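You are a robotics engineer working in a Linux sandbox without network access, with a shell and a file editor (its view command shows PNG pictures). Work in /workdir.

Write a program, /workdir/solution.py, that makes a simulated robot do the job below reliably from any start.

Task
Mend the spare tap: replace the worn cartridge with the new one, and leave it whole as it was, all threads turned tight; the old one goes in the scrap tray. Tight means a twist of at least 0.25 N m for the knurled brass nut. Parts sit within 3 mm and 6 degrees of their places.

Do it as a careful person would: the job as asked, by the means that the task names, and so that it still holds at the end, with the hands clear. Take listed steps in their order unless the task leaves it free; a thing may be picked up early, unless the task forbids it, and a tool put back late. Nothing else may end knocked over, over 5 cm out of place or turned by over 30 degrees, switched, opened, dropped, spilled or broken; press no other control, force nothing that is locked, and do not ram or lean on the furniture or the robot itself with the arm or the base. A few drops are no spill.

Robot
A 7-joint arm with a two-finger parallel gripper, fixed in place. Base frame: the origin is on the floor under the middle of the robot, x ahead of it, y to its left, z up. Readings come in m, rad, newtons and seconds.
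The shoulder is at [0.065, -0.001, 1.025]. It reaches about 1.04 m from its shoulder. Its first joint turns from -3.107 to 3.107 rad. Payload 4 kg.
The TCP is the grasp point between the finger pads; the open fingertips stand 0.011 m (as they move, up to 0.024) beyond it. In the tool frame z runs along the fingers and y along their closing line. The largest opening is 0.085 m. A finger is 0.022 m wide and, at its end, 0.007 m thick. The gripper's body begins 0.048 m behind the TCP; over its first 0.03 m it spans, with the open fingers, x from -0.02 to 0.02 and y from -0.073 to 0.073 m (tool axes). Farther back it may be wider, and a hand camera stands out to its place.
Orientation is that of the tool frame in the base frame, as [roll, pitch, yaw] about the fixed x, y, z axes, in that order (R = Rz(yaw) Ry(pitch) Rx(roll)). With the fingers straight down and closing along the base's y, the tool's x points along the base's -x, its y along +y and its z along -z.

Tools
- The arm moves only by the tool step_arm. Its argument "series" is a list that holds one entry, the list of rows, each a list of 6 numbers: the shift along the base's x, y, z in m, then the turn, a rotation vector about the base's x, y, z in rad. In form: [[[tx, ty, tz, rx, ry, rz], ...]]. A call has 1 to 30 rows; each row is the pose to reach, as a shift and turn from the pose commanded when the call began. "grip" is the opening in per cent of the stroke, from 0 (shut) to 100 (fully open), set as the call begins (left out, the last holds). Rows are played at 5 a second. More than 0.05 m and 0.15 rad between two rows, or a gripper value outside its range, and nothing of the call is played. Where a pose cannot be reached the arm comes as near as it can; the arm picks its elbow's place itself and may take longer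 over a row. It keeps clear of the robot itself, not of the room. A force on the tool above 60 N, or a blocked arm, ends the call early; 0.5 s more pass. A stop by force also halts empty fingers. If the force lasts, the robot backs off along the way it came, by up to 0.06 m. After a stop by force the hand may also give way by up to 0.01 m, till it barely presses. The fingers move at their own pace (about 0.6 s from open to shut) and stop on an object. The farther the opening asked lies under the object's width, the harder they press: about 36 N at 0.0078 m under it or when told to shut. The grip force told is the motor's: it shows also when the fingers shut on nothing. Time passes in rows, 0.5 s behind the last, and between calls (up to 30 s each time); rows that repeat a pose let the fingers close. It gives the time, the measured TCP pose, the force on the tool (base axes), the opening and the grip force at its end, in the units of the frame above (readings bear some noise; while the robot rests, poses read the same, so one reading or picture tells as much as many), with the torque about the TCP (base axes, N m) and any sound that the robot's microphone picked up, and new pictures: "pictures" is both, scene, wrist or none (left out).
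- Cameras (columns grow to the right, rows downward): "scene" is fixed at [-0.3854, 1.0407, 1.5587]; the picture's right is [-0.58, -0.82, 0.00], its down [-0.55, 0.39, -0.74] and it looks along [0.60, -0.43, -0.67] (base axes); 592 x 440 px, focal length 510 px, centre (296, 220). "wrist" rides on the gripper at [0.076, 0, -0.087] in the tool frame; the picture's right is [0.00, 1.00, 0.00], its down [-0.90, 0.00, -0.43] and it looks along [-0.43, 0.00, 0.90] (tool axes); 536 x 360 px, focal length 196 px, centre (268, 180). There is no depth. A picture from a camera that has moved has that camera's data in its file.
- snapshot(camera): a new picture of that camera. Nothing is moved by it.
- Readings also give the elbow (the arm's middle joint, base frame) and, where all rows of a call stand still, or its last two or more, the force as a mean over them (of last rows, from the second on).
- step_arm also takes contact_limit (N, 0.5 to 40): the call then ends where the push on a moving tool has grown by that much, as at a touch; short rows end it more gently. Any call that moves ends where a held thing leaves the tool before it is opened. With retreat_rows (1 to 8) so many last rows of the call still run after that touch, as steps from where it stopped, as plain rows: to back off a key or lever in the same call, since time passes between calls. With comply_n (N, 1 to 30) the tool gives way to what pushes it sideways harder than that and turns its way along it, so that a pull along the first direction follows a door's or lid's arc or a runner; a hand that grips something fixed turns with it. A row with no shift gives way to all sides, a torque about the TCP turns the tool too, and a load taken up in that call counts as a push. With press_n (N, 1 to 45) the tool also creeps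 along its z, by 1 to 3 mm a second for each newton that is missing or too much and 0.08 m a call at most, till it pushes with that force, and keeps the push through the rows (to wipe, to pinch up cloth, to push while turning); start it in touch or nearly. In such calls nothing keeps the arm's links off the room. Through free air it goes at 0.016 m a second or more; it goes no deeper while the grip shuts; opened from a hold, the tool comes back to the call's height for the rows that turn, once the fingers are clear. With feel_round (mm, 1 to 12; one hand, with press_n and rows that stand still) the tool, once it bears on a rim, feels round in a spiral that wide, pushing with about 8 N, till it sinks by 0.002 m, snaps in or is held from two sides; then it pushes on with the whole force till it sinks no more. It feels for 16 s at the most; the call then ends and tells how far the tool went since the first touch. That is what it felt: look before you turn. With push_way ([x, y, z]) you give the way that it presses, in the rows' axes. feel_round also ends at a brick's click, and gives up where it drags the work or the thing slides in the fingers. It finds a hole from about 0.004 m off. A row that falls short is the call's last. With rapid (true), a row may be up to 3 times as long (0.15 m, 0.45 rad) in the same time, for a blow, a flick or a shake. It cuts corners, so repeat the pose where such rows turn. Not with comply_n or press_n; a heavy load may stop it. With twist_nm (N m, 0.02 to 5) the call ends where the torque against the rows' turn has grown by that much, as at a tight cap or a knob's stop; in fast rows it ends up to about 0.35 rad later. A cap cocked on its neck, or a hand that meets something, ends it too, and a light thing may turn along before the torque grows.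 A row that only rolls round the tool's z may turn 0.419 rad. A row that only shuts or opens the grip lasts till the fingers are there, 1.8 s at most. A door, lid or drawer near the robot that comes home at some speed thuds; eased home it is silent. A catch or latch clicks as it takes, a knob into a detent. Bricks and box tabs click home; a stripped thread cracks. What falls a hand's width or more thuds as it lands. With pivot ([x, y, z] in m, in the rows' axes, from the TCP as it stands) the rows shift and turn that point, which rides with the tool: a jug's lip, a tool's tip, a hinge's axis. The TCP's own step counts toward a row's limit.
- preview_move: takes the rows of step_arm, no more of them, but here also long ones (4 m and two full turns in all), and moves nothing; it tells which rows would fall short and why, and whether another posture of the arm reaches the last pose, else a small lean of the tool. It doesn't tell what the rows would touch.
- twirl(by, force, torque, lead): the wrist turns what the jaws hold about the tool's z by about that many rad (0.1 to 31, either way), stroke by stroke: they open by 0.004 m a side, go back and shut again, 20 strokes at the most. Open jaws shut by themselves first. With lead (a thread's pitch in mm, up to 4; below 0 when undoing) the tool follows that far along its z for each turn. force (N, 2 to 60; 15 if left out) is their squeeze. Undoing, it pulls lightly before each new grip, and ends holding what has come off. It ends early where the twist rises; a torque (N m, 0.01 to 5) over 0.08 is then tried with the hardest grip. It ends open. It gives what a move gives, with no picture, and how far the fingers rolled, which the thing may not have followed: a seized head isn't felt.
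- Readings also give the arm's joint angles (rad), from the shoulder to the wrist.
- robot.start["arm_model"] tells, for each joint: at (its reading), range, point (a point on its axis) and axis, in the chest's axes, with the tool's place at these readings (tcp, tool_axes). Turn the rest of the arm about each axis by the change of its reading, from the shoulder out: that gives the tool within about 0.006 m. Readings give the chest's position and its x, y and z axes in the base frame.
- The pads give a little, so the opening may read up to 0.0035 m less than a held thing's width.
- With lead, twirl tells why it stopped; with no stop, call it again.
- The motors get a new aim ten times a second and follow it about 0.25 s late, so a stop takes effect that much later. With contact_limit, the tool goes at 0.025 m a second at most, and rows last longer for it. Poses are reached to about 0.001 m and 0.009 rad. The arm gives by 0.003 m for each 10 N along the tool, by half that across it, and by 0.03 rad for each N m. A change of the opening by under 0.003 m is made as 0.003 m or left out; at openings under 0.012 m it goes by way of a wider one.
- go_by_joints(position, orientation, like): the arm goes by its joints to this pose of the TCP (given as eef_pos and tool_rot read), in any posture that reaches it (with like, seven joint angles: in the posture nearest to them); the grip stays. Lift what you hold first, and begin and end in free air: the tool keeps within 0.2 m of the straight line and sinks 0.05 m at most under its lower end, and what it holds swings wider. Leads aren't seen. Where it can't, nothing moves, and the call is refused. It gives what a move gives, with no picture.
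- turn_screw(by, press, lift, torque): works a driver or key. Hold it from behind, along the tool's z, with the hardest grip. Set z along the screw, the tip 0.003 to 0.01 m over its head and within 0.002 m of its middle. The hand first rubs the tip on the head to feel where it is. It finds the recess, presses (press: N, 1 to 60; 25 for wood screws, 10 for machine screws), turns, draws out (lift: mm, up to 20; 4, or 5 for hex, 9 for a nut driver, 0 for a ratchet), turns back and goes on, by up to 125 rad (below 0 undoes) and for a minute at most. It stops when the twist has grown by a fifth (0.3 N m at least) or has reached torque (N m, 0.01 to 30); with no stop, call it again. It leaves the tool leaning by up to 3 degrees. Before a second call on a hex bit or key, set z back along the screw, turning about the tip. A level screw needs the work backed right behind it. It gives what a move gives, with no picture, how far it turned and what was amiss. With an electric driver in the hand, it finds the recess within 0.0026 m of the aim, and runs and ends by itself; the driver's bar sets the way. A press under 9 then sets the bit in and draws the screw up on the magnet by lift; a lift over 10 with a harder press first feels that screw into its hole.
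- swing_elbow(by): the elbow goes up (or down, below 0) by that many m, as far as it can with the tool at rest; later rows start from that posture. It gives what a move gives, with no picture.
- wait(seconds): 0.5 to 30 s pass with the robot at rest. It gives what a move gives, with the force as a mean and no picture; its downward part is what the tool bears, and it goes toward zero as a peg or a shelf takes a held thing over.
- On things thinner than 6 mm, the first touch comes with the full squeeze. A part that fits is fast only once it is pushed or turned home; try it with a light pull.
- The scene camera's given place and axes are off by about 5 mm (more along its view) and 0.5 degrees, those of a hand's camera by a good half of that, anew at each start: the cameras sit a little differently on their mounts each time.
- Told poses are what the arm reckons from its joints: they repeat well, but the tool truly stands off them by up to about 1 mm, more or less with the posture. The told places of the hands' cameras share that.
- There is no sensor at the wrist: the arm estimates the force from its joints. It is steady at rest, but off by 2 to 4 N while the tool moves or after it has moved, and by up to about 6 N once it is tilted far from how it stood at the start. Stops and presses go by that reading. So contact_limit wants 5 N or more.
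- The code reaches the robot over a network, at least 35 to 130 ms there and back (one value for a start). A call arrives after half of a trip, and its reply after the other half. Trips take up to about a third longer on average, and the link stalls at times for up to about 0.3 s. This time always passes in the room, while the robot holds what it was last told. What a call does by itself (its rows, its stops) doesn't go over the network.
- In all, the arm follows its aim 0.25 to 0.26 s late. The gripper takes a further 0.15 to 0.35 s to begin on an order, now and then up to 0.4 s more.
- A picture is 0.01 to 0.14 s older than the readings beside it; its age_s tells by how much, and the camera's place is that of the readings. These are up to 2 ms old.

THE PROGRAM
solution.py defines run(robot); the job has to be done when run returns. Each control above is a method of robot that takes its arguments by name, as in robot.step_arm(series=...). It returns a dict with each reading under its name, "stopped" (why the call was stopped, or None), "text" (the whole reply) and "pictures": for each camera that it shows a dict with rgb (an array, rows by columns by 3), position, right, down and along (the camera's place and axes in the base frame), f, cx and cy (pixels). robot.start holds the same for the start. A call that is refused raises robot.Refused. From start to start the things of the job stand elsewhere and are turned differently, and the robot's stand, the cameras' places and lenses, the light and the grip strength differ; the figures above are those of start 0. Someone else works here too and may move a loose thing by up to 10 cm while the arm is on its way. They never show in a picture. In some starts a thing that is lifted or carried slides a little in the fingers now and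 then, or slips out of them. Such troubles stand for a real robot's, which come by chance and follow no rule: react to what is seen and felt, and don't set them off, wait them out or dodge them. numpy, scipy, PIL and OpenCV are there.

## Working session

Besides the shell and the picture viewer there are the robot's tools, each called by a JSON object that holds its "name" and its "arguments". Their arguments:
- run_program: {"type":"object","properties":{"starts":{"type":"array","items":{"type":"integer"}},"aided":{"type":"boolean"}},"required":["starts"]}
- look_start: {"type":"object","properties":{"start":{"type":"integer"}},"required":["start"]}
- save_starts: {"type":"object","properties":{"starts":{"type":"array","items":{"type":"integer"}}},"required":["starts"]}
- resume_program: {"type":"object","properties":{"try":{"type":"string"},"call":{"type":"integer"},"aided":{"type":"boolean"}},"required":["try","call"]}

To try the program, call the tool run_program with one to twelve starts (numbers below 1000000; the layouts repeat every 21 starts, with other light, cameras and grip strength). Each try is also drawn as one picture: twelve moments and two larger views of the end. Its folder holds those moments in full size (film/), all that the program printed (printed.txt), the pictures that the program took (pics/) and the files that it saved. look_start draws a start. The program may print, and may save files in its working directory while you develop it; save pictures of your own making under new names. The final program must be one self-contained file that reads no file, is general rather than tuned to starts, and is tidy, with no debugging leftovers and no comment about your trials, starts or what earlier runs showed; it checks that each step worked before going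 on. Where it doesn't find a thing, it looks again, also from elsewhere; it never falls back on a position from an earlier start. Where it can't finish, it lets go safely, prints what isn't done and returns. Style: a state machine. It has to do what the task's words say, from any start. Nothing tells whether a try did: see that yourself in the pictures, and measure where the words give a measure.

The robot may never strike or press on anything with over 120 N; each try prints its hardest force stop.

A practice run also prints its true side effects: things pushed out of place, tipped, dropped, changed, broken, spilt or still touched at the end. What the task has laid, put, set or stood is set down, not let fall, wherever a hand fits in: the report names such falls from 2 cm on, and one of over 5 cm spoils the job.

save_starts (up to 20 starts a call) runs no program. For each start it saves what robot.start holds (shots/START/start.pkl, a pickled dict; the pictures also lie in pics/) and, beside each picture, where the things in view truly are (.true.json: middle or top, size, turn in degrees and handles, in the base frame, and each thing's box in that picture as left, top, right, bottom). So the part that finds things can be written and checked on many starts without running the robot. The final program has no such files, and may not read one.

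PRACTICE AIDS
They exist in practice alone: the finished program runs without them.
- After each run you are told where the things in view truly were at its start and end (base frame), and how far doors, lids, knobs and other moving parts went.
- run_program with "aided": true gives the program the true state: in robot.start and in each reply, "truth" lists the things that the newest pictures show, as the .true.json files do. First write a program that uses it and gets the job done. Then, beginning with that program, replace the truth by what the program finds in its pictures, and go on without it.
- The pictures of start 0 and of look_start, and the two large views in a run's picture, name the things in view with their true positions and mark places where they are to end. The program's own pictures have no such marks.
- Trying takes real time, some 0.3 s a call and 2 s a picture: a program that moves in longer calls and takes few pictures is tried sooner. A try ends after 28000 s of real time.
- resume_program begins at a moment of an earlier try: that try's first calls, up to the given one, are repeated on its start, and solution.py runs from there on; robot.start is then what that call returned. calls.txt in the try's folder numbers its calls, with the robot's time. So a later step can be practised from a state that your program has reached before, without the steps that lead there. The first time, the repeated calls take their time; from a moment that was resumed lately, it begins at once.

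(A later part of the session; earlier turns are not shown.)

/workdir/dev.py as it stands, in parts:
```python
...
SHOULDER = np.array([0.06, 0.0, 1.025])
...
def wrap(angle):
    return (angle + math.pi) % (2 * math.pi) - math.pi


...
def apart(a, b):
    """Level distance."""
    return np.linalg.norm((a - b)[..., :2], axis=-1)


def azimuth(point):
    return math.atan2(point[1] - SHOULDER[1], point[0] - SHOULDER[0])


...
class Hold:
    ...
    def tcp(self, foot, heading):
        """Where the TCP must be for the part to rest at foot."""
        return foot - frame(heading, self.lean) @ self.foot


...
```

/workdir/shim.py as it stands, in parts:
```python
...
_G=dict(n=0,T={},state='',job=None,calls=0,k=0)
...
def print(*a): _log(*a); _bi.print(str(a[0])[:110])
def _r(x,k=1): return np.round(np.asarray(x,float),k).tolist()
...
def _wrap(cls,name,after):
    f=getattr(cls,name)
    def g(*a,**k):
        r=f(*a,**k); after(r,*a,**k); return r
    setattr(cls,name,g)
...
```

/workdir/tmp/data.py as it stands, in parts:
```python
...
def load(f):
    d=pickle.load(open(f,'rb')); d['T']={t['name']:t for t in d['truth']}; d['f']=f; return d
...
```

```bash
cd /workdir && sed -n 880,1349p dev.py
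```

```text
    def run(self):
        state = State.SURVEY
        while state is not State.END:
            self.visits[state, self.part] += 1
            ending = state in (State.GIVE_UP, State.LEAVE)
            try:
                if self.visits[state, self.part] > 12 and not ending:
                    raise Stuck(f'too many attempts at {state.name}')
                state = getattr(self, state.name.lower())()
            except (Mishap, Stuck, self.robot.Refused) as trouble:
                print(f'{state.name}: {trouble}')
                self.arm.sync()
                if ending:
                    state = State.LEAVE if state is State.GIVE_UP else State.END
                else:
                    state = State.GIVE_UP if isinstance(trouble, Stuck) else State.RECOVER
        self.report()

    def report(self):
        left = [f'the {part.name} is not home on the tap' for part in MENDED if part not in self.home]
        if not self.scrapped:
            left.append('the worn cartridge is not in the scrap tray')
        print('Not done: ' + '; '.join(left) + '.' if left else 'The tap is mended.')

    # ------------------------------------------------------------ looking

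    def look(self):
        picture = self.arm.picture()
        if self.balance is None:
            self.balance = white_balance(picture)
        return View(picture, self.mount, self.balance)

    def look_down_on(self, point, heading, back=.045, aside=.08, z=CRUISE, lean=0.0):
        """Look down on a point, past whatever the hand holds; only the lever's handle calls for a step aside."""
        back += (z - point[2]) * math.tan(lean) / 2
        aside *= self.arm.load is LEVER
        self.arm.travel(at_height(point, z) + spin(heading) @ [-back, aside, 0], heading, lean)
        return self.look()

    def overviews(self, direction):
        """Views of the whole table from high up, first in the given direction and then to its sides."""
        for turn in (0, .5, -.5, 1, -1):
            self.arm.travel(at_height(SHOULDER + .43 * ahead(direction + turn), TABLE + .37), direction + turn, .5,
                            gap=None if self.arm.load else STROKE)
            yield self.look()

    def wider_views(self, point):
        """Views in which to look again for a thing last seen at point, each with the area to search."""
        for turn in (0, 1.5):
            yield self.look_down_on(point, azimuth(point) + turn, z=CRUISE + .04), point, .16
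        for view in self.overviews(azimuth(point)):
            yield view, at_height(view.eye, point[2]), .5

    def find_tap(self, view, centre, reach, doubt=False, play=.001):
        """Locate the tap, whose top part may be proud or gone if there is doubt; returns whether it was seen."""
        bench, stack = self.bench, self.bench.stack
        shapes = [tap_shape(stack)] + ([tap_shape(stack, stack[-1].proud), tap_shape(stack[:-1])] if doubt else [])
        found = max((view.search(shape, centre, reach, play) for shape in shapes), key=lambda match: match.score)
        shift = math.inf if bench.tap is None else apart(found.point, bench.tap)
        if found.score < (LIKELY if reach > NEARBY or shift < .004 else SURE):
            return False
        moved = shift > NEARBY
        bench.tap = at_height(found.point, TABLE)
        if moved or self.arm.load is not LEVER:
            bench.spout = view.heading(SPOUT, found.point, *(() if moved else (bench.spout, .2)))
        if LEVER in stack:
            bench.handle = view.heading(HANDLE, found.point + LEVER.seat * UP)
        return True

    def work_heading(self):
        """The hand's heading over the tap: along the lever, else toward the spout as far as the reach allows."""
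        bench, outward = self.bench, azimuth(self.bench.tap)
        if self.part is LEVER:
            heading = bench.handle if LEVER in bench.stack else bench.spout
            return outward + np.clip(wrap(heading - outward), -2.8, 2.8)
        return outward + np.clip(wrap(bench.spout - outward), -1.3, 1.3)

    def look_at_tap(self, doubt=False):
        """Go over the tap and locate it from close by, searching for it if it has been moved."""
        bench = self.bench
        for _ in range(4):
            if self.arm.load:
                view = self.look_down_on(bench.tap, self.work_heading(), aside=.05)
            else:
                self.arm.travel(at_height(bench.tap, CRUISE - .01), self.work_heading(), gap=STROKE)
                view = self.look()
            if self.find_tap(view, bench.tap, NEARBY, doubt):
                return view
            if not any(self.find_tap(*area, doubt) for area in self.wider_views(bench.tap)):
                break
        raise Stuck('the tap is not to be seen')

    def find_on_tap(self, part):
        """Look whether the part tops the tap; returns the match, or None once it has been found elsewhere."""
        bench = self.bench
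        if part not in bench.stack:
            bench.stack.append(part)
        view = self.look_at_tap(doubt=True)
        found = view.search(part.shape, bench.tap + (part.seat + part.proud / 2) * UP, .005, .003)
        if found.score > SURE:
            return found
        bench.stack.pop()
        self.track_down(part, bench.tap)
        return None

    def track_down(self, part, near):
        """Find a part that has got away."""
        self.bench.loose[part] = Rest(at_height(near, TABLE))
        self.fallen.add(part)
        self.search_for(part)
        self.look_at_loose(part)
        self.bench.misses.clear()

    def search_for(self, part):
        """Look for a loose part over the table and the tap's board, and note the first likely place."""
        bench = self.bench
        board = bench.tap + .04 * ahead(bench.spout) + BOARD * UP
        for view, centre, reach in self.wider_views(at_height(bench.loose[part].point, TABLE + .002)):
            for toppled in (False, True):
                areas = [(centre, reach)] + [(board, .12)] * bool(apart(centre, board) < reach + .1)
                rest = max((bench.find(view, part, *area, toppled) for area in areas), key=lambda rest: rest.score)
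                if rest.score > LIKELY:
                    bench.loose[part] = rest
                    return
        raise Stuck(f'the {part.name} is not to be seen')

    def look_at_loose(self, part):
        """Go over a loose part and locate it from close by; returns the grasp for it."""
        arm, bench = self.arm, self.bench
        for _ in range(8):
            grasp, known = bench.best_grasp(part), bench.loose[part]
            point, lean = known.point, max(grasp.lean, 0)
            stand = point + .02 * UP - .08 * frame(grasp.heading, lean)[:, 2]
            arm.travel(at_height(stand, max(stand[2], point[2] + part.grip + .05, TABLE + .10)), grasp.heading, lean,
                       gap=STROKE)
            rest = bench.find(self.look(), part, point, NEARBY, part in self.fallen)
            if rest.score > (FAINT if apart(rest.point, point) < .004 and rest.tilt == known.tilt else SURE):
                bench.loose[part] = rest
                return bench.best_grasp(part)
            bench.misses.append(point)
            self.fallen.add(part)
            self.search_for(part)
        raise Stuck(f'the {part.name} is not to be seen')

    def check_hold(self, view):
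        """Measure how the part sits in the fingers, as it may have slid."""
        if self.hold.toppled:
            return
        hold, score = measure_hold(view, self.part, self.hold, self.arm.tcp, self.arm.tool)
        if score > SURE:
            if abs(hold.lean - self.hold.lean) < .04:
                hold.lean = self.hold.lean
            self.hold = hold

    # ------------------------------------------------------------ handling

    def foot_height(self):
        return (self.arm.tcp + self.arm.tool @ self.hold.foot)[2]

    def lower_onto(self, foot, heading, clear):
        """Bring the held part over foot at height clear and lower it till it bears; returns how high it stays."""
        self.arm.move_exactly(self.hold.tcp(at_height(foot, clear), heading), heading, self.hold.lean)
        return self.sink_to(foot[2])

    def sink_to(self, level):
        """Lower the held part till it bears; returns how far above level it stays."""
        aim = self.arm.point - (self.foot_height() - level + .006) * UP
        touched = self.arm.touch(aim)
        if touched and self.foot_height() > level + .003:
            touched = self.arm.touch(aim, 7)
        return self.foot_height() - level if touched or self.part is WASHER else -math.inf

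    def let_go(self):
        self.arm.set_gap(self.part.width + self.part.room)

    def back_off(self):
        self.arm.move(self.arm.point - .04 * self.arm.axes[:, 2] + .01 * UP, step=.02)

    def free_hand(self):
        """Lower anything that is still in the fingers till it bears, let go and rise."""
        arm = self.arm
        arm.load = None
        if arm.pinches() and self.part not in self.bench.stack:
            arm.touch(at_height(arm.point, TABLE + FINGERTIP))
        self.let_go()
        arm.rise()

    def lift(self):
        """Lift the gripped part clear; returns the state that takes it on."""
        self.arm.move(within_reach(self.arm.point + .04 * UP, self.arm.heading, self.arm.lean), step=.01)
        self.arm.rise()
        return self.destination()

    def destination(self):
        if self.part is WORN and (self.hold.fit_for_tap or self.hold.toppled):
            return State.SCRAP
        return State.FIT if self.hold.fit_for_tap and WORN not in self.bench.stack else State.SET_DOWN

    def nut_stroke(self, angle, point):
        """Turn the nut once through the wrist's range, from a fresh grip with the TCP at point."""
        arm = self.arm
        arm.load = None
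        arm.roll(float(np.clip(-angle / 2 - arm.wrist_roll, -5.8, 5.8)), gap=NUT.width + .012)
        arm.move_exactly(point, lean=0)
        arm.grasp(NUT)
        arm.roll(angle, rise=PITCH * angle / (2 * math.pi))
        self.undone += angle

    def nut_point(self):
        rise = PITCH * np.clip(self.undone, 0, THREAD) / (2 * math.pi)
        return self.bench.tap + (NUT.seat + NUT.grip + rise) * UP

    # ------------------------------------------------------------ states

    def survey(self):
        bench = self.bench
        scene = self.robot.start['pictures']['scene']
        wood = View(scene, np.zeros(6), white_balance(scene)).colour('wood', bench.cells) > .55
        wood &= np.abs(apart(bench.cells, SHOULDER) - .6) < .15
        direction = azimuth(bench.cells[wood].mean(0) if wood.any() else self.arm.tcp)
        self.arm.jump(at_height(SHOULDER + .43 * ahead(direction), TABLE + .37), direction, .5)
        bench.tap = None
        for view in self.overviews(direction):
            below = at_height(view.eye, TABLE)
            first = bench.tap is None and self.find_tap(view, below, .35, play=.003)
            self.far_views.insert(0 if first else len(self.far_views), view)
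            if bench.tray is None:
                bench.tray = view.tray()
            if NEW not in bench.loose:
                rest = find_rest(view, NEW, below + .003 * UP, .6, credit=lambda point: view.wood_round(point) > .2)
                if rest.score > LIKELY:
                    bench.loose[NEW] = rest
            if bench.tap is not None and bench.tray is not None and NEW in bench.loose:
                return State.CALIBRATE
        raise Stuck('the tap, the tray and the new cartridge are not all to be seen')

    def calibrate(self):
        """Find the wrist camera's true mount from several views of the lever's hub, and chart the table."""
        bench, outward = self.bench, azimuth(self.bench.tap)
        pictures = [self.far_views[0].picture]
        for inward, height, turn in ((.07, .30, 0), (.055, .22, 0), (.05, .22, -1.5), (0, .215, -1.5), (0, .215, 1.5)):
            self.arm.travel(bench.tap - inward * ahead(outward) + height * UP, outward + turn)
            pictures.append(self.arm.picture())
        for play in (.004, .001):
            views = [View(picture, self.mount, self.balance) for picture in pictures]
            fit = fit_mount(views, bench.tap, play)
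            if fit is None:
                return State.SURVEY
            bench.tap, self.mount = fit
        bench.spout = bench.handle = views[1].heading(SPOUT.under(HANDLE.raised(LEVER.seat)), bench.tap)
        bench.chart_table(views + self.far_views[1:])
        return State.CHOOSE

    def choose(self):
        stack = self.bench.stack
        if WORN in stack or stack and stack[-1] not in self.home:
            self.part = stack[-1]
            return State.TAKE_OFF
        if stack == MENDED:
            return State.LEAVE
        self.part = MENDED[len(stack)] if self.scrapped else WORN
        return State.PICK_UP

    def take_off(self):
        arm, bench, part = self.arm, self.bench, self.part
        if part in self.home:
            self.look_at_tap()
        elif not self.find_on_tap(part):
            return State.CHOOSE
        self.hold = Hold(np.array([0, 0, part.grip]))
        point = self.nut_point() if part is NUT else bench.tap + (part.seat + part.grip) * UP
        arm.move_exactly(point + .03 * UP, self.work_heading(), 0, gap=part.width + part.room)
        if arm.move(point, hold=1, contact_limit=8) and arm.tcp[2] > point[2] + .004:
            raise Mishap(f'the fingers met something above the {part.name}')
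        if part in self.home:
            self.home.remove(part)
        if part is NUT:
            return State.UNSCREW
        arm.grasp(part)
        bench.stack.pop()
        return self.lift()

    def unscrew(self):
        arm = self.arm
        for _ in range(10):
            self.nut_stroke(5.4, self.nut_point())
            if self.undone > THREAD + .5:
                if not arm.touch(arm.point + .014 * UP, 7):
                    self.bench.stack.pop()
                    self.undone = THREAD
                    return self.lift()
                arm.move(self.nut_point())
        raise Stuck('the nut does not come off')

    def pick_up(self):
        arm, bench, part = self.arm, self.bench, self.part
        grasp = self.look_at_loose(part)
        rest, self.hold = bench.loose[part], grasp.hold
        above = grasp.tcp + (.05 if self.hold.toppled else min(part.height, .038) + .008) * UP
        arm.travel(at_height(above, max(above[2], arm.point[2])), grasp.heading, grasp.lean)
        arm.move_exactly(above, gap=grasp.gap)
        if part is WASHER:
            arm.touch(grasp.tcp - .008 * UP, 5)
        elif arm.move(grasp.tcp, hold=1, contact_limit=8) and arm.tcp[2] > grasp.tcp[2] + .004:
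            bench.bumps.append(grasp.heading)
            raise Mishap(f'the fingers met something above the {part.name}')
        bench.misses.append(rest.point)
        arm.grasp(part, anyhow=rest.tilt == LYING and self.hold.tilt == LYING)
        bench.misses, bench.bumps = [], []
        self.fallen.discard(part)
        del bench.loose[part]
        return self.lift()

    def set_down(self):
        arm, bench, part = self.arm, self.bench, self.part
        spot, heading = bench.free_spot(part, self.hold, arm.point)
        view = self.look_down_on(spot, heading, lean=min(max(self.hold.lean, 0), .6))
        self.check_hold(view)
        hold = self.hold
        patch = np.vstack([circle(radius, 0, .006)[0] for radius in (.008, .02, .032)])
        if np.mean(view.colour('wood', spot + patch) > .02) > .8:
            arm.travel(hold.tcp(at_height(spot, TABLE + .10), heading), heading, hold.lean)
            if -.007 < self.lower_onto(spot, heading, TABLE + .04) < (.025 if hold.toppled else .007):
                self.let_go()
                bench.loose[part] = Rest(spot, hold.tilt, heading + hold.twist)
                if hold.toppled:
                    self.fallen.add(part)
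                self.back_off()
                return State.CHOOSE
        bench.rule_out(spot)
        return State.SET_DOWN

    def scrap(self):
        arm, bench = self.arm, self.bench
        view = self.look_down_on(bench.tray, azimuth(bench.tray), back=.065)
        self.check_hold(view)
        tray = view.tray()
        for view, *_ in self.wider_views(bench.tray) if tray is None else ():
            tray = view.tray()
            if tray is not None:
                break
        if tray is None:
            raise Stuck('the scrap tray is not to be seen')
        moved, bench.tray = apart(tray, bench.tray) > .02, tray
        if moved:
            return State.SCRAP
        floor = tray - np.clip(apart(tray, SHOULDER) - .67, 0, .02) * ahead(azimuth(tray))
        beyond = apart(floor, SHOULDER) - .69
        if beyond > 0:
            self.hold.lean = max(self.hold.lean, math.asin(min(beyond / WRIST, .8)) + .05)
        heading = bench.best_heading(WORN, self.hold, floor)[1]
        arm.travel(self.hold.tcp(at_height(floor, TABLE + .08), heading), heading, self.hold.lean)
        if not -.007 < self.lower_onto(floor, arm.heading, TABLE + .04) < .012:
            return State.SCRAP
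        self.let_go()
        self.back_off()
        view = self.look_down_on(floor, azimuth(floor), back=.03, z=TABLE + .17)
        bench.loose[WORN] = bench.find(view, WORN, floor, NEARBY, self.hold.toppled)
        if bench.loose[WORN].score < LIKELY:
            self.track_down(WORN, floor)
        self.scrapped = apart(bench.loose[WORN].point, tray) < .045
        return State.CHOOSE

    def fit(self):
        bench, part = self.bench, self.part
        self.check_hold(self.look_at_tap())
        heading = self.work_heading()
        if part is LEVER:
            heading += wrap(bench.spout - self.hold.twist - heading)
        self.arm.move(within_reach(self.hold.tcp(bench.tap + (CRUISE - TABLE - part.grip) * UP, heading), heading),
                      heading, self.hold.lean)
        highest = tap_shape(bench.stack).top
        seat = bench.tap + (part.seat + part.proud) * UP
        excess = self.lower_onto(seat, heading, TABLE + highest + .008)
        if excess > .0035:
            self.arm.feel_for_hole()
            excess = self.foot_height() - seat[2]
        if excess > .0035:
            print(f'FIT: the {part.name} stays {1000 * excess:.0f} mm above its seat')
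            self.arm.move(self.hold.tcp(bench.tap + (highest + .008) * UP, heading), step=.01)
            return State.FIT
        self.let_go()
        bench.stack.append(part)
        if part is NUT:
            return State.TIGHTEN
        return State.PRESS if part.press_gap else State.INSPECT

    def tighten(self):
        arm = self.arm
        while self.undone > 3:
            self.nut_stroke(-min(5.4, self.undone - 1.5), self.nut_point())
        arm.load = None
        self.undone, rolled = 0.0, None
        for torque in TORQUES:
            arm.move_exactly(self.nut_point(), lean=0, gap=NUT.width + .012)
            rolled = arm.twirl(5 if rolled is None else 1, torque)
            if rolled is not None and rolled < .1:
                break
        arm.rise(CRUISE - .01)
        if rolled is None:
            raise Mishap('the nut does not take the torque')
        return State.INSPECT

    def press(self):
        arm, part = self.arm, self.part
        above = self.bench.tap + (part.seat + part.height + FINGERTIP) * UP
        arm.move(above + .012 * UP, lean=0, step=.01)
        arm.move_exactly(above + .012 * UP, gap=part.press_gap)
        arm.heard = ''
        arm.touch(above - .005 * UP, 5)
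        for force in (15, 21, 27, 33):
            if 'snap' not in arm.heard:
                arm.move(hold=8, press_n=force)
        arm.sync()
        arm.move(arm.point + .02 * UP, gap=part.press_gap + .008)
        if 'snap' not in arm.heard:
            raise Mishap(f'the {part.name} did not snap home')
        return State.INSPECT

    def inspect(self):
        bench, part = self.bench, self.part
        found = self.find_on_tap(part)
        if not found:
            print(f'INSPECT: the {part.name} is not on the tap')
        elif found.point[2] > TABLE + part.seat + .0035:
            print(f'INSPECT: the {part.name} sits too high')
        elif part is LEVER and abs(wrap(bench.handle - bench.spout)) > .06:
            print('INSPECT: the lever does not point along the spout')
        else:
            self.home.append(part)
        return State.CHOOSE

    def recover(self):
        """Free the hand and find out where the part is."""
        arm, bench, part = self.arm, self.bench, self.part
        if part is None:
            return State.SURVEY
        if arm.holds_load() and part not in bench.stack:
            arm.rise()
            return self.destination()
        lost_at = arm.tcp
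        self.free_hand()
        if part in bench.loose:
            self.fallen.add(part)
        elif part in bench.stack or apart(lost_at, bench.tap) < .08:
            self.find_on_tap(part)
        else:
            self.track_down(part, lost_at)
        return State.CHOOSE

    def give_up(self):
        """Set down whatever is held."""
        for _ in range(4):
            if self.arm.holds_load() and self.part not in self.bench.stack:
                self.set_down()
        if self.part:
            self.free_hand()
        return State.LEAVE

    def leave(self):
        arm = self.arm
        arm.rise()
        outward = azimuth(arm.point)
        arm.move(at_height(SHOULDER + .45 * ahead(outward), TABLE + .34), outward, 0, hold=1)
        return State.END


def run(robot):
    Job(robot).run()
```

```bash
cd /workdir && cat shim.py restore.py; ls runs | tail -30
```

```text
# ---- practice logging (not part of the final program)
import pickle as _pk, builtins as _bi, io as _io, time as _time
_NM={'lever':'tap lever','dome':'chrome dome','nut':'knurled brass nut','washer':'red washer','worn cartridge':'worn cartridge','new cartridge':'new cartridge'}
_PARTS={p.name:p for p in AS_FOUND+[NEW]}
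_G=dict(n=0,T={},state='',job=None,calls=0,k=0)
def _log(*a):
    with open('log.txt','a') as f: _bi.print(*a,file=f)
def print(*a): _log(*a); _bi.print(str(a[0])[:110])
def _r(x,k=1): return np.round(np.asarray(x,float),k).tolist()
def _true_foot(name):
    t=_G['T'].get(_NM[name])
    if not t: return None
    c=np.array(t['centre'],float)
    if name=='lever' and t['tilt']<20: c+=.032*ahead(math.radians(t['yaw']))
    return at_height(c,t['foot_top_z'][0]),t
def _state_of(j):
    b=j.bench
    return dict(mount=j.mount,balance=j.balance,load=j.arm.load and j.arm.load.name,load_gap=j.arm.load_gap,part=j.part and j.part.name,stack=[x.name for x in b.stack],tap=b.tap,spout=b.spout,handle=b.handle,tray=b.tray,
        loose={k.name:(v.point,v.tilt,v.heading) for k,v in b.loose.items()},hold=j.hold and (j.hold.foot,j.hold.lean,j.hold.twist,j.hold.tilt,j.hold.toppled),
        home=[x.name for x in j.home],undone=j.undone,fallen=[x.name for x in j.fallen],scrapped=j.scrapped)
def _picture(self):
    r=self.robot.snapshot(camera='wrist'); _G['n']+=1; j=_G['job']
    T={t['name']:t for t in r.get('truth') or []}
    for k,t in T.items():
        o=_G.setdefault('O',{}).get(k); c=t.get('centre',t.get('top'))
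        if o is not None and k in('spare tap','scrap','spares insert','tap leaflet') and np.linalg.norm(np.subtract(c,o))>.0025: _log('   MOVED',k,o,c,t['yaw'])
        _G['O'][k]=c
    _G['T']=T; p=r['pictures']['wrist']
    _pk.dump(dict(pic=p,pos=self.tcp,tool=self.tool,gap=self.reply['finger_gap'],truth=r.get('truth'),**_state_of(j)),
        open(f"{_G['n']:03d}_{_G['state']}_{j.part.name.split()[0] if j.part else ''}.pkl",'wb'))
    return p
Arm.picture=_picture
def _wrap(cls,name,after):
    f=getattr(cls,name)
    def g(*a,**k):
        r=f(*a,**k); after(r,*a,**k); return r
    setattr(cls,name,g)
def _state(name):
    f=getattr(Job,name)
    def g(self):
        _G['job']=self; _G['state']=name
        if name!='choose': _log(f"[{self.arm.reply['t']}] {name} {self.part.name if self.part else ''} (pic {_G['n']+1})")
        return f(self)
    setattr(Job,name,g)
for _s in State:
    if _s is not State.END: _state(_s.name.lower())
_wrap(View,'search',lambda r,v,sh,c,reach,*a,**k: _log('   search',round(reach,3),round(float(r.score),2),round(1000*float(apart(r.point,c))),'z',round(r.point[2],4)))
def _tap(r,j,*a,**k):
    t=_G['T'].get('spare tap')
    if r and t:
        y=math.radians(t['yaw']); c=np.array(t['centre'])+.0535*ahead(y)
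        _log('   tap',_r(j.bench.tap[:2],4),'err',_r((j.bench.tap-c)[:2]*1000),'spout err',round(math.degrees(wrap(j.bench.spout-y-math.pi)),1),len(j.bench.stack))
    elif r: _log('   tap',_r(j.bench.tap[:2],4),round(math.degrees(j.bench.spout),1),round(math.degrees(wrap(j.bench.handle-j.bench.spout)),1),len(j.bench.stack))
_wrap(Job,'find_tap',_tap)
_fr=find_rest
def find_rest(view,part,centre,reach,toppled=False,credit=lambda p:1):
    t0=_time.process_time(); r=_fr(view,part,centre,reach,toppled,credit); t=_true_foot(part.name)
    _log('   rest',part.name,round(reach,3),toppled,round(float(r.score),2),_r(r.point,4),round(r.tilt,1),round(math.degrees(r.heading)),*(('err',_r((r.point-t[0])*1000),'tilt',t[1]['tilt'],t[1]['yaw']) if t else ()),round(_time.process_time()-t0,1))
    return r
_mh=measure_hold
def measure_hold(view,part,guess,tcp,tool):
    h,s=_mh(view,part,guess,tcp,tool); t=_true_foot(part.name)
    _log('   hold',round(s,2),'d',_r((h.foot-guess.foot)*1000),_r(np.degrees([h.lean-guess.lean,h.twist])),*(('err',_r(tool.T@(tcp+tool@h.foot-t[0])*1000),'tilt',t[1]['tilt']) if t else ()))
    return h,s
_wrap(Job,'sink_to',lambda r,j,*a: _log('   lowered, excess',round(r*1000,1),'gap',j.arm.reply['finger_gap'],j.arm.reply['finger_force'],'F',j.arm.reply['force']))
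_wrap(Arm,'feel_for_hole',lambda r,a: print('felt '+str(a.reply['t'])+' '+str(a.reply['eef_pos'])+str(a.reply['force'])+' '+' '.join(l for l in a.reply['text'].splitlines() if not l.startswith(('t:','eef','tool_rot','force','moment','finger','joint','elbow','chest','truth')))))
_wrap(Bench,'free_spot',lambda r,b,p,h,n: _log('   spot',_r(r[0],3),'radius',round(float(apart(r[0],SHOULDER)),3),'edge',_r(b.read(b.from_edge,r[0]),3),'tall',_r(b.read(b.from_tall,r[0]),3),'turn',round(r[1]-azimuth(r[0]),2),'ease',_r(b.best_heading(p,h,r[0])[0],3)))
_wrap(Bench,'best_grasp',lambda r,b,p: _log('   grasp turn',round(r.heading-azimuth(r.tcp),2),'lean',round(r.lean,2),'release',round(r.hold.lean,2),'ease',_r(b.ease(p,r.tcp,r.heading,r.lean,r.gap,r.hold.twist),3)))
def _chart(r,b,v):
    im=np.dstack([b.bare*120,(b.from_edge>0)*80,(b.from_tall==0)*255]).astype('u1'); cv2.imwrite('chart.png',im[::-1])
_wrap(Bench,'chart_table',_chart)
_rec=Job.recover
def _recover(j):
    _log('   at',j.arm.reply['eef_pos'],j.arm.reply['finger_gap'],j.arm.reply['finger_force'],(j.arm.reply['stopped'] or '')[:50],[l for l in j.arm.reply['text'].splitlines() if l.startswith('heard')])
    if _G['T']:
        r=j.robot.snapshot(camera='scene'); _log('   ',[(t['centre'],t['yaw'],t['tilt']) for t in r.get('truth') or [] if j.part and t['name']==_NM[j.part.name]])
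    return _rec(j)
Job.recover=_recover
_wrap(View,'tray',lambda r,v: _log('   tray',None if r is None else _r(r,3),_G['T'].get('scrap',{}).get('top','')))
_wrap(Arm,'twirl',lambda r,a,*k: _log('   twirl',k,r,a.reply['t'],[l for l in a.reply['text'].splitlines() if l.startswith(('fingers','stro','heard'))],a.reply['eef_pos'],a.reply['moment']))
_wrap(Arm,'roll',lambda r,a,ang,**k: a.load and _log('   roll',round(ang,2),a.reply['t'],'j',a.reply['joint angles'][2],a.wrist_roll,a.reply['eef_pos'],a.reply['force'],a.reply['moment'][2],a.reply['finger_gap']))
def _play(r,a,*x,**k):
    e=[l for l in a.reply['text'].splitlines() if l.startswith(('heard','out of'))]
    if e: _log('     ',e,k.get('press_n',''),a.reply['eef_pos'])
_wrap(Arm,'play',_play)
_ls=least_squares
def least_squares(*a,**k):
    r=_ls(*a,**k); _log('   cal',_r(r.x[:2],4),_r(r.x[2:]*1000),_r(r.fun[:-6]*.25)); return r
def _insp(r,j):
    t=_true_foot(j.part.name); T=_G['T'].get('spare tap')
    if t and T: _log('   TRUE',t[1]['foot_top_z'],'tilt',t[1]['tilt'],'yaw-tap',round(math.degrees(wrap(math.radians(t[1]['yaw']-T['yaw'])))))
_wrap(Job,'inspect',_insp)


# ---- rebuild a Job from the pictures of an earlier try (practice only)
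import glob as _gl
def _restore(j,run,n):
    L=lambda i:_pk.load(open(_gl.glob(f'/workdir/runs/{run}/{i:03d}_*.pkl')[0],'rb'))
    d=L(n); b=j.bench; P=_PARTS; j.mount,j.balance=d['mount'],d['balance']
    first=[L(i) for i in range(1,8)]; views=[View(x['pic'],j.mount,j.balance) for x in first[:6]]
    b.tap,b.spout=first[6]['tap'],first[6]['spout']; b.tray=d.get('tray') if d.get('tray') is not None else views[0].tray(); b.loose={NEW:Rest(*first[6]['loose']['new cartridge'])}
    b.chart_table(views)
    b.tap,b.spout,b.handle=d['tap'],d['spout'],d['spout']; b.stack=[P[x] for x in d['stack']]; b.loose={P[k]:Rest(*v) for k,v in d['loose'].items()}
    j.part=P[d['part']]; j.hold=d['hold'] and Hold(*d['hold']); j.home=[P[x] for x in d.get('home',d['stack'])]
    j.scrapped=d.get('scrapped',WORN not in b.stack and j.part is not WORN); j.undone=d.get('undone',0 if NUT in b.stack else THREAD); j.fallen={P[x] for x in d.get('fallen',[])}
    if j.scrapped and WORN not in b.loose: b.loose[WORN]=Rest(b.tray)
    if d['load']: j.arm.load=P[d['load']]; j.arm.load_gap=min(j.arm.load.width,d['gap'])
    _G['job']=j
def _go(j,state,until=lambda j,s:False):
    first=Job.survey; Job.survey=lambda self:state
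    ch=Job.choose
    Job.choose=lambda self: State.LEAVE if until(self) else ch(self)
    j.run(); Job.choose=ch; Job.survey=first
011_start5
012_start5
013_start5
014_start1
014_start12
015_start1
016_start12
016_start17
017_start3
018_start22
018_start29
019_start23
019_start25
019_start27
019_start29
020_start42
020_start49
020_start51
020_start52
020_start53
020_start55
020_start56
020_start57
020_start58
020_start60
020_start61
020_start62
021_start56
022_start56
023_start49
```

```bash
cd /workdir && ls runs/023_start49 | head -50; uniq runs/023_start49/log.txt | head -60; grep -n "" runs/023_start49/calls.txt | sed -n 218,290p | cut -c1-200
```

```text
001_pick_up_nut.pkl
002_pick_up_nut.pkl
003_pick_up_nut.pkl
004_set_down_nut.pkl
005_pick_up_nut.pkl
006_set_down_nut.pkl
007_pick_up_nut.pkl
008_fit_nut.pkl
009_fit_nut.pkl
010_fit_nut.pkl
011_fit_nut.pkl
012_fit_nut.pkl
013_fit_nut.pkl
014_fit_nut.pkl
015_fit_nut.pkl
016_fit_nut.pkl
017_fit_nut.pkl
018_fit_nut.pkl
019_fit_nut.pkl
020_set_down_nut.pkl
calls.txt
chart.png
film
film.png
log.txt
pics
printed.txt
solution.py
   tray [0.639, 0.342, 0.744] 
[387.9] pick_up nut (pic 1)
   grasp turn 1.21 lean 0.5 release 0.5 ease -0.133
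   rest nut 0.015 True 0.0 [0.406, 0.4972, 0.7401] 0.0 0 err [-57.0, 79.2, 4.1] tilt 90 35.0 0.8
   rest nut 0.16 False 0.24 [0.4635, 0.4156, 0.742] 0.0 0 err [0.5, -2.4, 6.0] tilt 90 35.0 0.3
   rest nut 0.12 False 0.06 [0.3936, 0.4835, 0.776] 0.0 0 err [-69.4, 65.5, 40.0] tilt 90 35.0 0.2
   rest nut 0.16 True 0.42 [0.4637, 0.4165, 0.742] 1.6 -55 err [0.7, -1.5, 6.0] tilt 90 35.0 4.7
   rest nut 0.12 True 0.14 [0.4542, 0.4518, 0.776] 1.6 -146 err [-8.8, 33.8, 40.0] tilt 90 35.0 3.2
   grasp turn -1.76 lean 0 release 1.2 ease 0.016
   rest nut 0.015 True 0.43 [0.4623, 0.4183, 0.7408] 1.6 124 err [-0.7, 0.3, 4.8] tilt 90 35.0 0.9
   grasp turn -1.78 lean 0 release 0 ease 0.012
[427.7] set_down nut (pic 4)
   spot [0.495, 0.39, 0.74] radius 0.584 edge 0.14 tall 0.355 turn 0.55 ease 0.029
   lowered, excess 0.7 gap 0.0475 30.2 F [0.3, 1.1, 0.1]
[446.0] pick_up nut (pic 5)
   grasp turn -2.59 lean -0.18 release 1.2 ease 0.03
   rest nut 0.015 True 0.41 [0.4949, 0.3884, 0.7398] 1.6 -108 err [-1.1, -2.6, 4.8] tilt 90 163.0 1.7
   grasp turn -2.61 lean -0.18 release 1.2 ease 0.03
[473.1] set_down nut (pic 6)
   spot [0.495, 0.39, 0.74] radius 0.584 edge 0.14 tall 0.355 turn 0.3 ease 0.019
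   lowered, excess 13.5 gap 0.0475 30.1 F [1.7, 4.6, 3.1]
[494.4] pick_up nut (pic 7)
   grasp turn -2.2 lean 0 release 0 ease 0.026
   rest nut 0.015 True 0.52 [0.4939, 0.3879, 0.739] 0.0 0 err [-0.1, -0.1, -1.0] tilt 0 -43.0 1.5
   grasp turn -2.2 lean 0 release 0 ease 0.028
[518.0] fit nut (pic 8)
      ['out of reach, approached as far as the arm can: row 2 (row 2: joint 6, 7 at its end (1 is at the shoulder); short by 0.004 m and 0.14 rad)']  [0.437, 0.45, 0.9692]
   search 0.015 0.52 1 z 0.7406
   tap [0.4002, 0.5029] err [-0.3, 0.2] spout err -0.6 2
   hold 0.62 d [-1.3, 0.1, -0.9] [0.9, 0.0] err [-1.3, 0.3, -0.8] tilt 0
      ['out of reach, approached as far as the arm can: row 1 (row 1: joint 6, 7 at its end (1 is at the shoulder); short by 0.01 m and 0.105 rad)']  [0.4369, 0.4491, 0.9695]
      ['out of reach, approached as far as the arm can: row 1 (row 1: joint 6, 7 at its end (1 is at the shoulder); short by 0.01 m and 0.105 rad)']  [0.4368, 0.4491, 0.9692]
      ['out of reach, approached as far as the arm can: row 1 (row 1: joint 6, 7 at its end (1 is at the shoulder); short by 0.01 m and 0.105 rad)']  [0.4367, 0.4482, 0.9688]
      ['out of reach, approached as far as the arm can: row 1 (row 1: joint 6, 7 at its end (1 is at the shoulder); short by 0.01 m and 0.105 rad)']  [0.4366, 0.4483, 0.9686]
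FIT: the arm does not reach its aim
   at [0.4366, 0.4483, 0.9686] 0.0488 30.7  []
    [([0.437, 0.448, 0.959], 125.0, 0)]
[528.1] recover nut (pic 9)
[528.1] fit nut (pic 9)
      ['out of reach, approached as far as the arm can: row 1 (row 1: joint 6, 7 at its end (1 is at the shoulder); short by 0.003 m and 0.105 rad)']  [0.4355, 0.4484, 0.9685]
   search 0.015 0.52 0 z 0.7409
   tap [0.4003, 0.503] err [-0.1, 0.2] spout err -0.4 2
   hold 0.63 d [-0.1, 0.1, 0.0] [1.0, -0.0] err [-0.9, 0.6, -0.1] tilt 0
      ['out of reach, approached as far as the arm can: row 1 (row 1: joint 6, 7 at its end (1 is at the shoulder); short by 0.01 m and 0.105 rad)']  [0.4356, 0.4474, 0.9682]
      ['out of reach, approached as far as the arm can: row 1 (row 1: joint 6, 7 at its end (1 is at the shoulder); short by 0.01 m and 0.105 rad)']  [0.4356, 0.4475, 0.9682]
      ['out of reach, approached as far as the arm can: row 1 (row 1: joint 6, 7 at its end (1 is at the shoulder); short by 0.01 m and 0.105 rad)']  [0.4354, 0.4468, 0.9676]
      ['out of reach, approached as far as the arm can: row 1 (row 1: joint 6, 7 at its end (1 is at the shoulder); short by 0.01 m and 0.105 rad)']  [0.4348, 0.4459, 0.9675]
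FIT: the arm does not reach its aim
   at [0.4348, 0.4459, 0.9675] 0.0488 30.5  []
    [([0.435, 0.446, 0.958], 126.0, 0)]
[532.3] recover nut (pic 10)
[533.1] fit nut (pic 10)
      ['out of reach, approached as far as the arm can: row 1 (row 1: joint 6, 7 at its end (1 is at the shoulder); short by 0.004 m and 0.105 rad)']  [0.4349, 0.4459, 0.9692]
   search 0.015 0.52 0 z 0.7409
   tap [0.4004, 0.5028] err [-0.0, 0.1] spout err -0.5 2
   hold 0.63 d [-0.0, 0.0, -0.1] [1.0, -0.0] err [-1.5, -0.0, -0.9] tilt 0
      ['out of reach, approached as far as the arm can: row 1 (row 1: joint 6, 7 at its end (1 is at the shoulder); short by 0.012 m and 0.122 rad)']  [0.4348, 0.4451, 0.969]
      ['out of reach, approached as far as the arm can: row 1 (row 1: joint 6, 7 at its end (1 is at the shoulder); short by 0.012 m and 0.122 rad)']  [0.4348, 0.4451, 0.9689]
      ['out of reach, approached as far as the arm can: row 1 (row 1: joint 6, 7 at its end (1 is at the shoulder); short by 0.012 m and 0.122 rad)']  [0.4345, 0.4438, 0.9688]
      ['out of reach, approached as far as the arm can: row 1 (row 1: joint 6, 7 at its end (1 is at the shoulder); short by 0.012 m and 0.122 rad)']  [0.4345, 0.4429, 0.9684]
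218:218 386.7 s step_arm
219:219 387.8 s step_arm
220:220 387.9 s snapshot
221:221 390.2 s step_arm
222:222 391.9 s step_arm
223:223 393.5 s step_arm
224:224 393.5 s snapshot
225:225 395.9 s step_arm
226:226 399.6 s step_arm
227:227 399.7 s snapshot
228:228 412.5 s step_arm
229:229 414.1 s step_arm
230:230 414.1 s snapshot
231:231 416.3 s step_arm
232:232 417.8 s step_arm
233:233 418.8 s step_arm
234:234 419.7 s step_arm
235:235 422.4 s step_arm
236:236 424.1 s step_arm
237:237 425.6 s step_arm
238:238 426.4 s step_arm
239:239 427.7 s step_arm
240:240 434.4 s step_arm
241:241 434.4 s snapshot
242:242 435.4 s step_arm
243:243 436.8 s step_arm
244:244 437.9 s step_arm
245:245 438.9 s step_arm
246:246 439.8 s step_arm
247:247 443.7 s step_arm
248:248 444.9 s step_arm
249:249 446.0 s step_arm
250:250 447.2 s step_arm
251:251 448.6 s step_arm
252:252 453.9 s step_arm
253:253 455.1 s step_arm
254:254 456.6 s step_arm
255:255 456.7 s snapshot
256:256 460.2 s step_arm
257:257 461.2 s step_arm
258:258 462.7 s step_arm
259:259 463.7 s step_arm
260:260 464.6 s step_arm
261:261 467.4 s step_arm
262:262 469.2 s step_arm
263:263 470.8 s step_arm
264:264 471.5 s step_arm
265:265 473.1 s step_arm
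266:266 480.3 s step_arm
267:267 482.5 s step_arm
268:268 482.5 s snapshot
269:269 484.5 s step_arm
270:270 485.8 s step_arm
271:271 487.0 s step_arm
272:272 487.9 s step_arm
273:273 490.8 s step_arm
274:274 492.1 s step_arm
275:275 493.2 s step_arm
276:276 494.4 s step_arm
277:277 495.7 s step_arm
278:278 497.2 s step_arm
279:279 502.5 s step_arm
280:280 504.5 s step_arm
281:281 506.0 s step_arm
282:282 506.1 s snapshot
283:283 508.9 s step_arm
284:284 509.8 s step_arm
285:285 512.1 s step_arm
286:286 514.2 s step_arm
287:287 515.8 s step_arm
288:288 516.5 s step_arm
289:289 518.0 s step_arm
290:290 523.5 s step_arm
```

```bash
cd /workdir && python3 -c "
import pickle
d=pickle.load(open('shots/0/start.pkl','rb'))
import pprint; pprint.pprint(d['arm_model'])
" && cat >> shim.py <<'EOF'
def _joints(r,a,*x,**k):
    if hasattr(a,'lean'):
        with open('joints.txt','a') as f: _bi.print(a.reply['t'],_G['state'],_r(a.reply['joint angles'],2),'az',round(azimuth(a.tcp),2),'r',round(float(apart(a.tcp,SHOULDER)),2),'z',round(a.tcp[2],2),'turn',round(wrap(math.atan2(a.tool[0,1],-a.tool[1,1])-azimuth(a.tcp)),2),'lean',round(math.atan2(a.tool[2,0],-a.tool[2,2]),2),file=f)
_wrap(Arm,'take_reading',_joints)
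EOF
(cat dev.py shim.py restore.py; echo "def run(robot): j=Job(robot); _restore(j,'020_start49',26); j.fallen.add(NUT); Job.fit=lambda s:State.END; _go(j,State.PICK_UP,lambda j:NUT in j.home)") > solution.py
```

```text
{'at': [1.38457, 0.23579, -0.65502, 1.37916, 0.14364, 1.57324, 1.11457],
 'axis': [[0.0, 0.0, 1.0],
          [-0.9827, 0.1852, 0.0],
          [-0.0433, -0.2295, -0.9723],
          [-0.889, -0.4352, 0.1423],
          [0.4392, -0.8984, -0.0033],
          [-0.8984, -0.4392, -0.0009],
          [-0.0004, -0.0011, 1.0]],
 'point': [[0.06, 0.0, -0.1284],
           [0.0653, -0.001, 0.0],
           [0.0806, 0.0461, 0.2046],
           [0.0841, 0.0916, 0.41],
           [-0.0131, 0.2761, 0.4116],
           [-0.0598, 0.3712, 0.412],
           [-0.0599, 0.3713, 0.2445]],
 'range': [[-3.05433, 3.05433],
           [-2.19911, 2.19911],
           [-3.05433, 3.05433],
           [0.03491, 2.53073],
           [-3.05433, 3.05433],
           [-2.04204, 2.04204],
           [-3.05433, 3.05433]],
 'slides': [False, False, False, False, False, False, False],
 'tcp': [-0.0598, 0.3714, 0.1025],
 'tool_axes': [[-1.0, 0.0015, -0.0004],
               [0.0015, 1.0, 0.0011],
               [0.0004, 0.0011, -1.0]]}
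```

{"name": "resume_program", "arguments": {"try": "020_start49", "call": 220, "aided": true}}

```text
start 49: the program ran to its end; ended at 597 s after 116 calls; force stops 0; side effects: tp nut is still touched; picture: runs/024_start49/film.png
truly, at the start (base frame, m): spare tap middle [0.368, 0.546, 0.806], turned -54.0 degrees; new cartridge middle [0.167, 0.726, 0.781], turned 139.0 degrees; chrome dome middle [0.399, 0.503, 0.879], turned -54.0 degrees; tap lever middle [0.381, 0.529, 0.918], turned -54.0 degrees; scrap top [0.642, 0.344, 0.744], turned -51.0 degrees
truly, at the end (base frame, m): spare tap middle [0.369, 0.546, 0.806], turned -54.0 degrees; new cartridge middle [0.4, 0.503, 0.88], turned -177.0 degrees; red washer middle [0.4, 0.504, 0.884], turned -49.0 degrees; knurled brass nut middle [0.496, 0.376, 0.959], turned -119.0 degrees; chrome dome middle [0.555, 0.466, 0.761], turned 161.0 degrees; tap lever middle [0.722, 0.174, 0.756], turned -165.0 degrees; worn cartridge middle [0.639, 0.341, 0.78], turned -140.0 degrees; scrap top [0.642, 0.344, 0.744], turned -51.0 degrees; scrap tray middle [0.642, 0.344, 0.755], turned -51.0 degrees
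PICK_UP: the nut slipped out of the fingers
Not done: the nut is not home on the tap; the dome is not home on the tap; the lever is not home on the tap.
```

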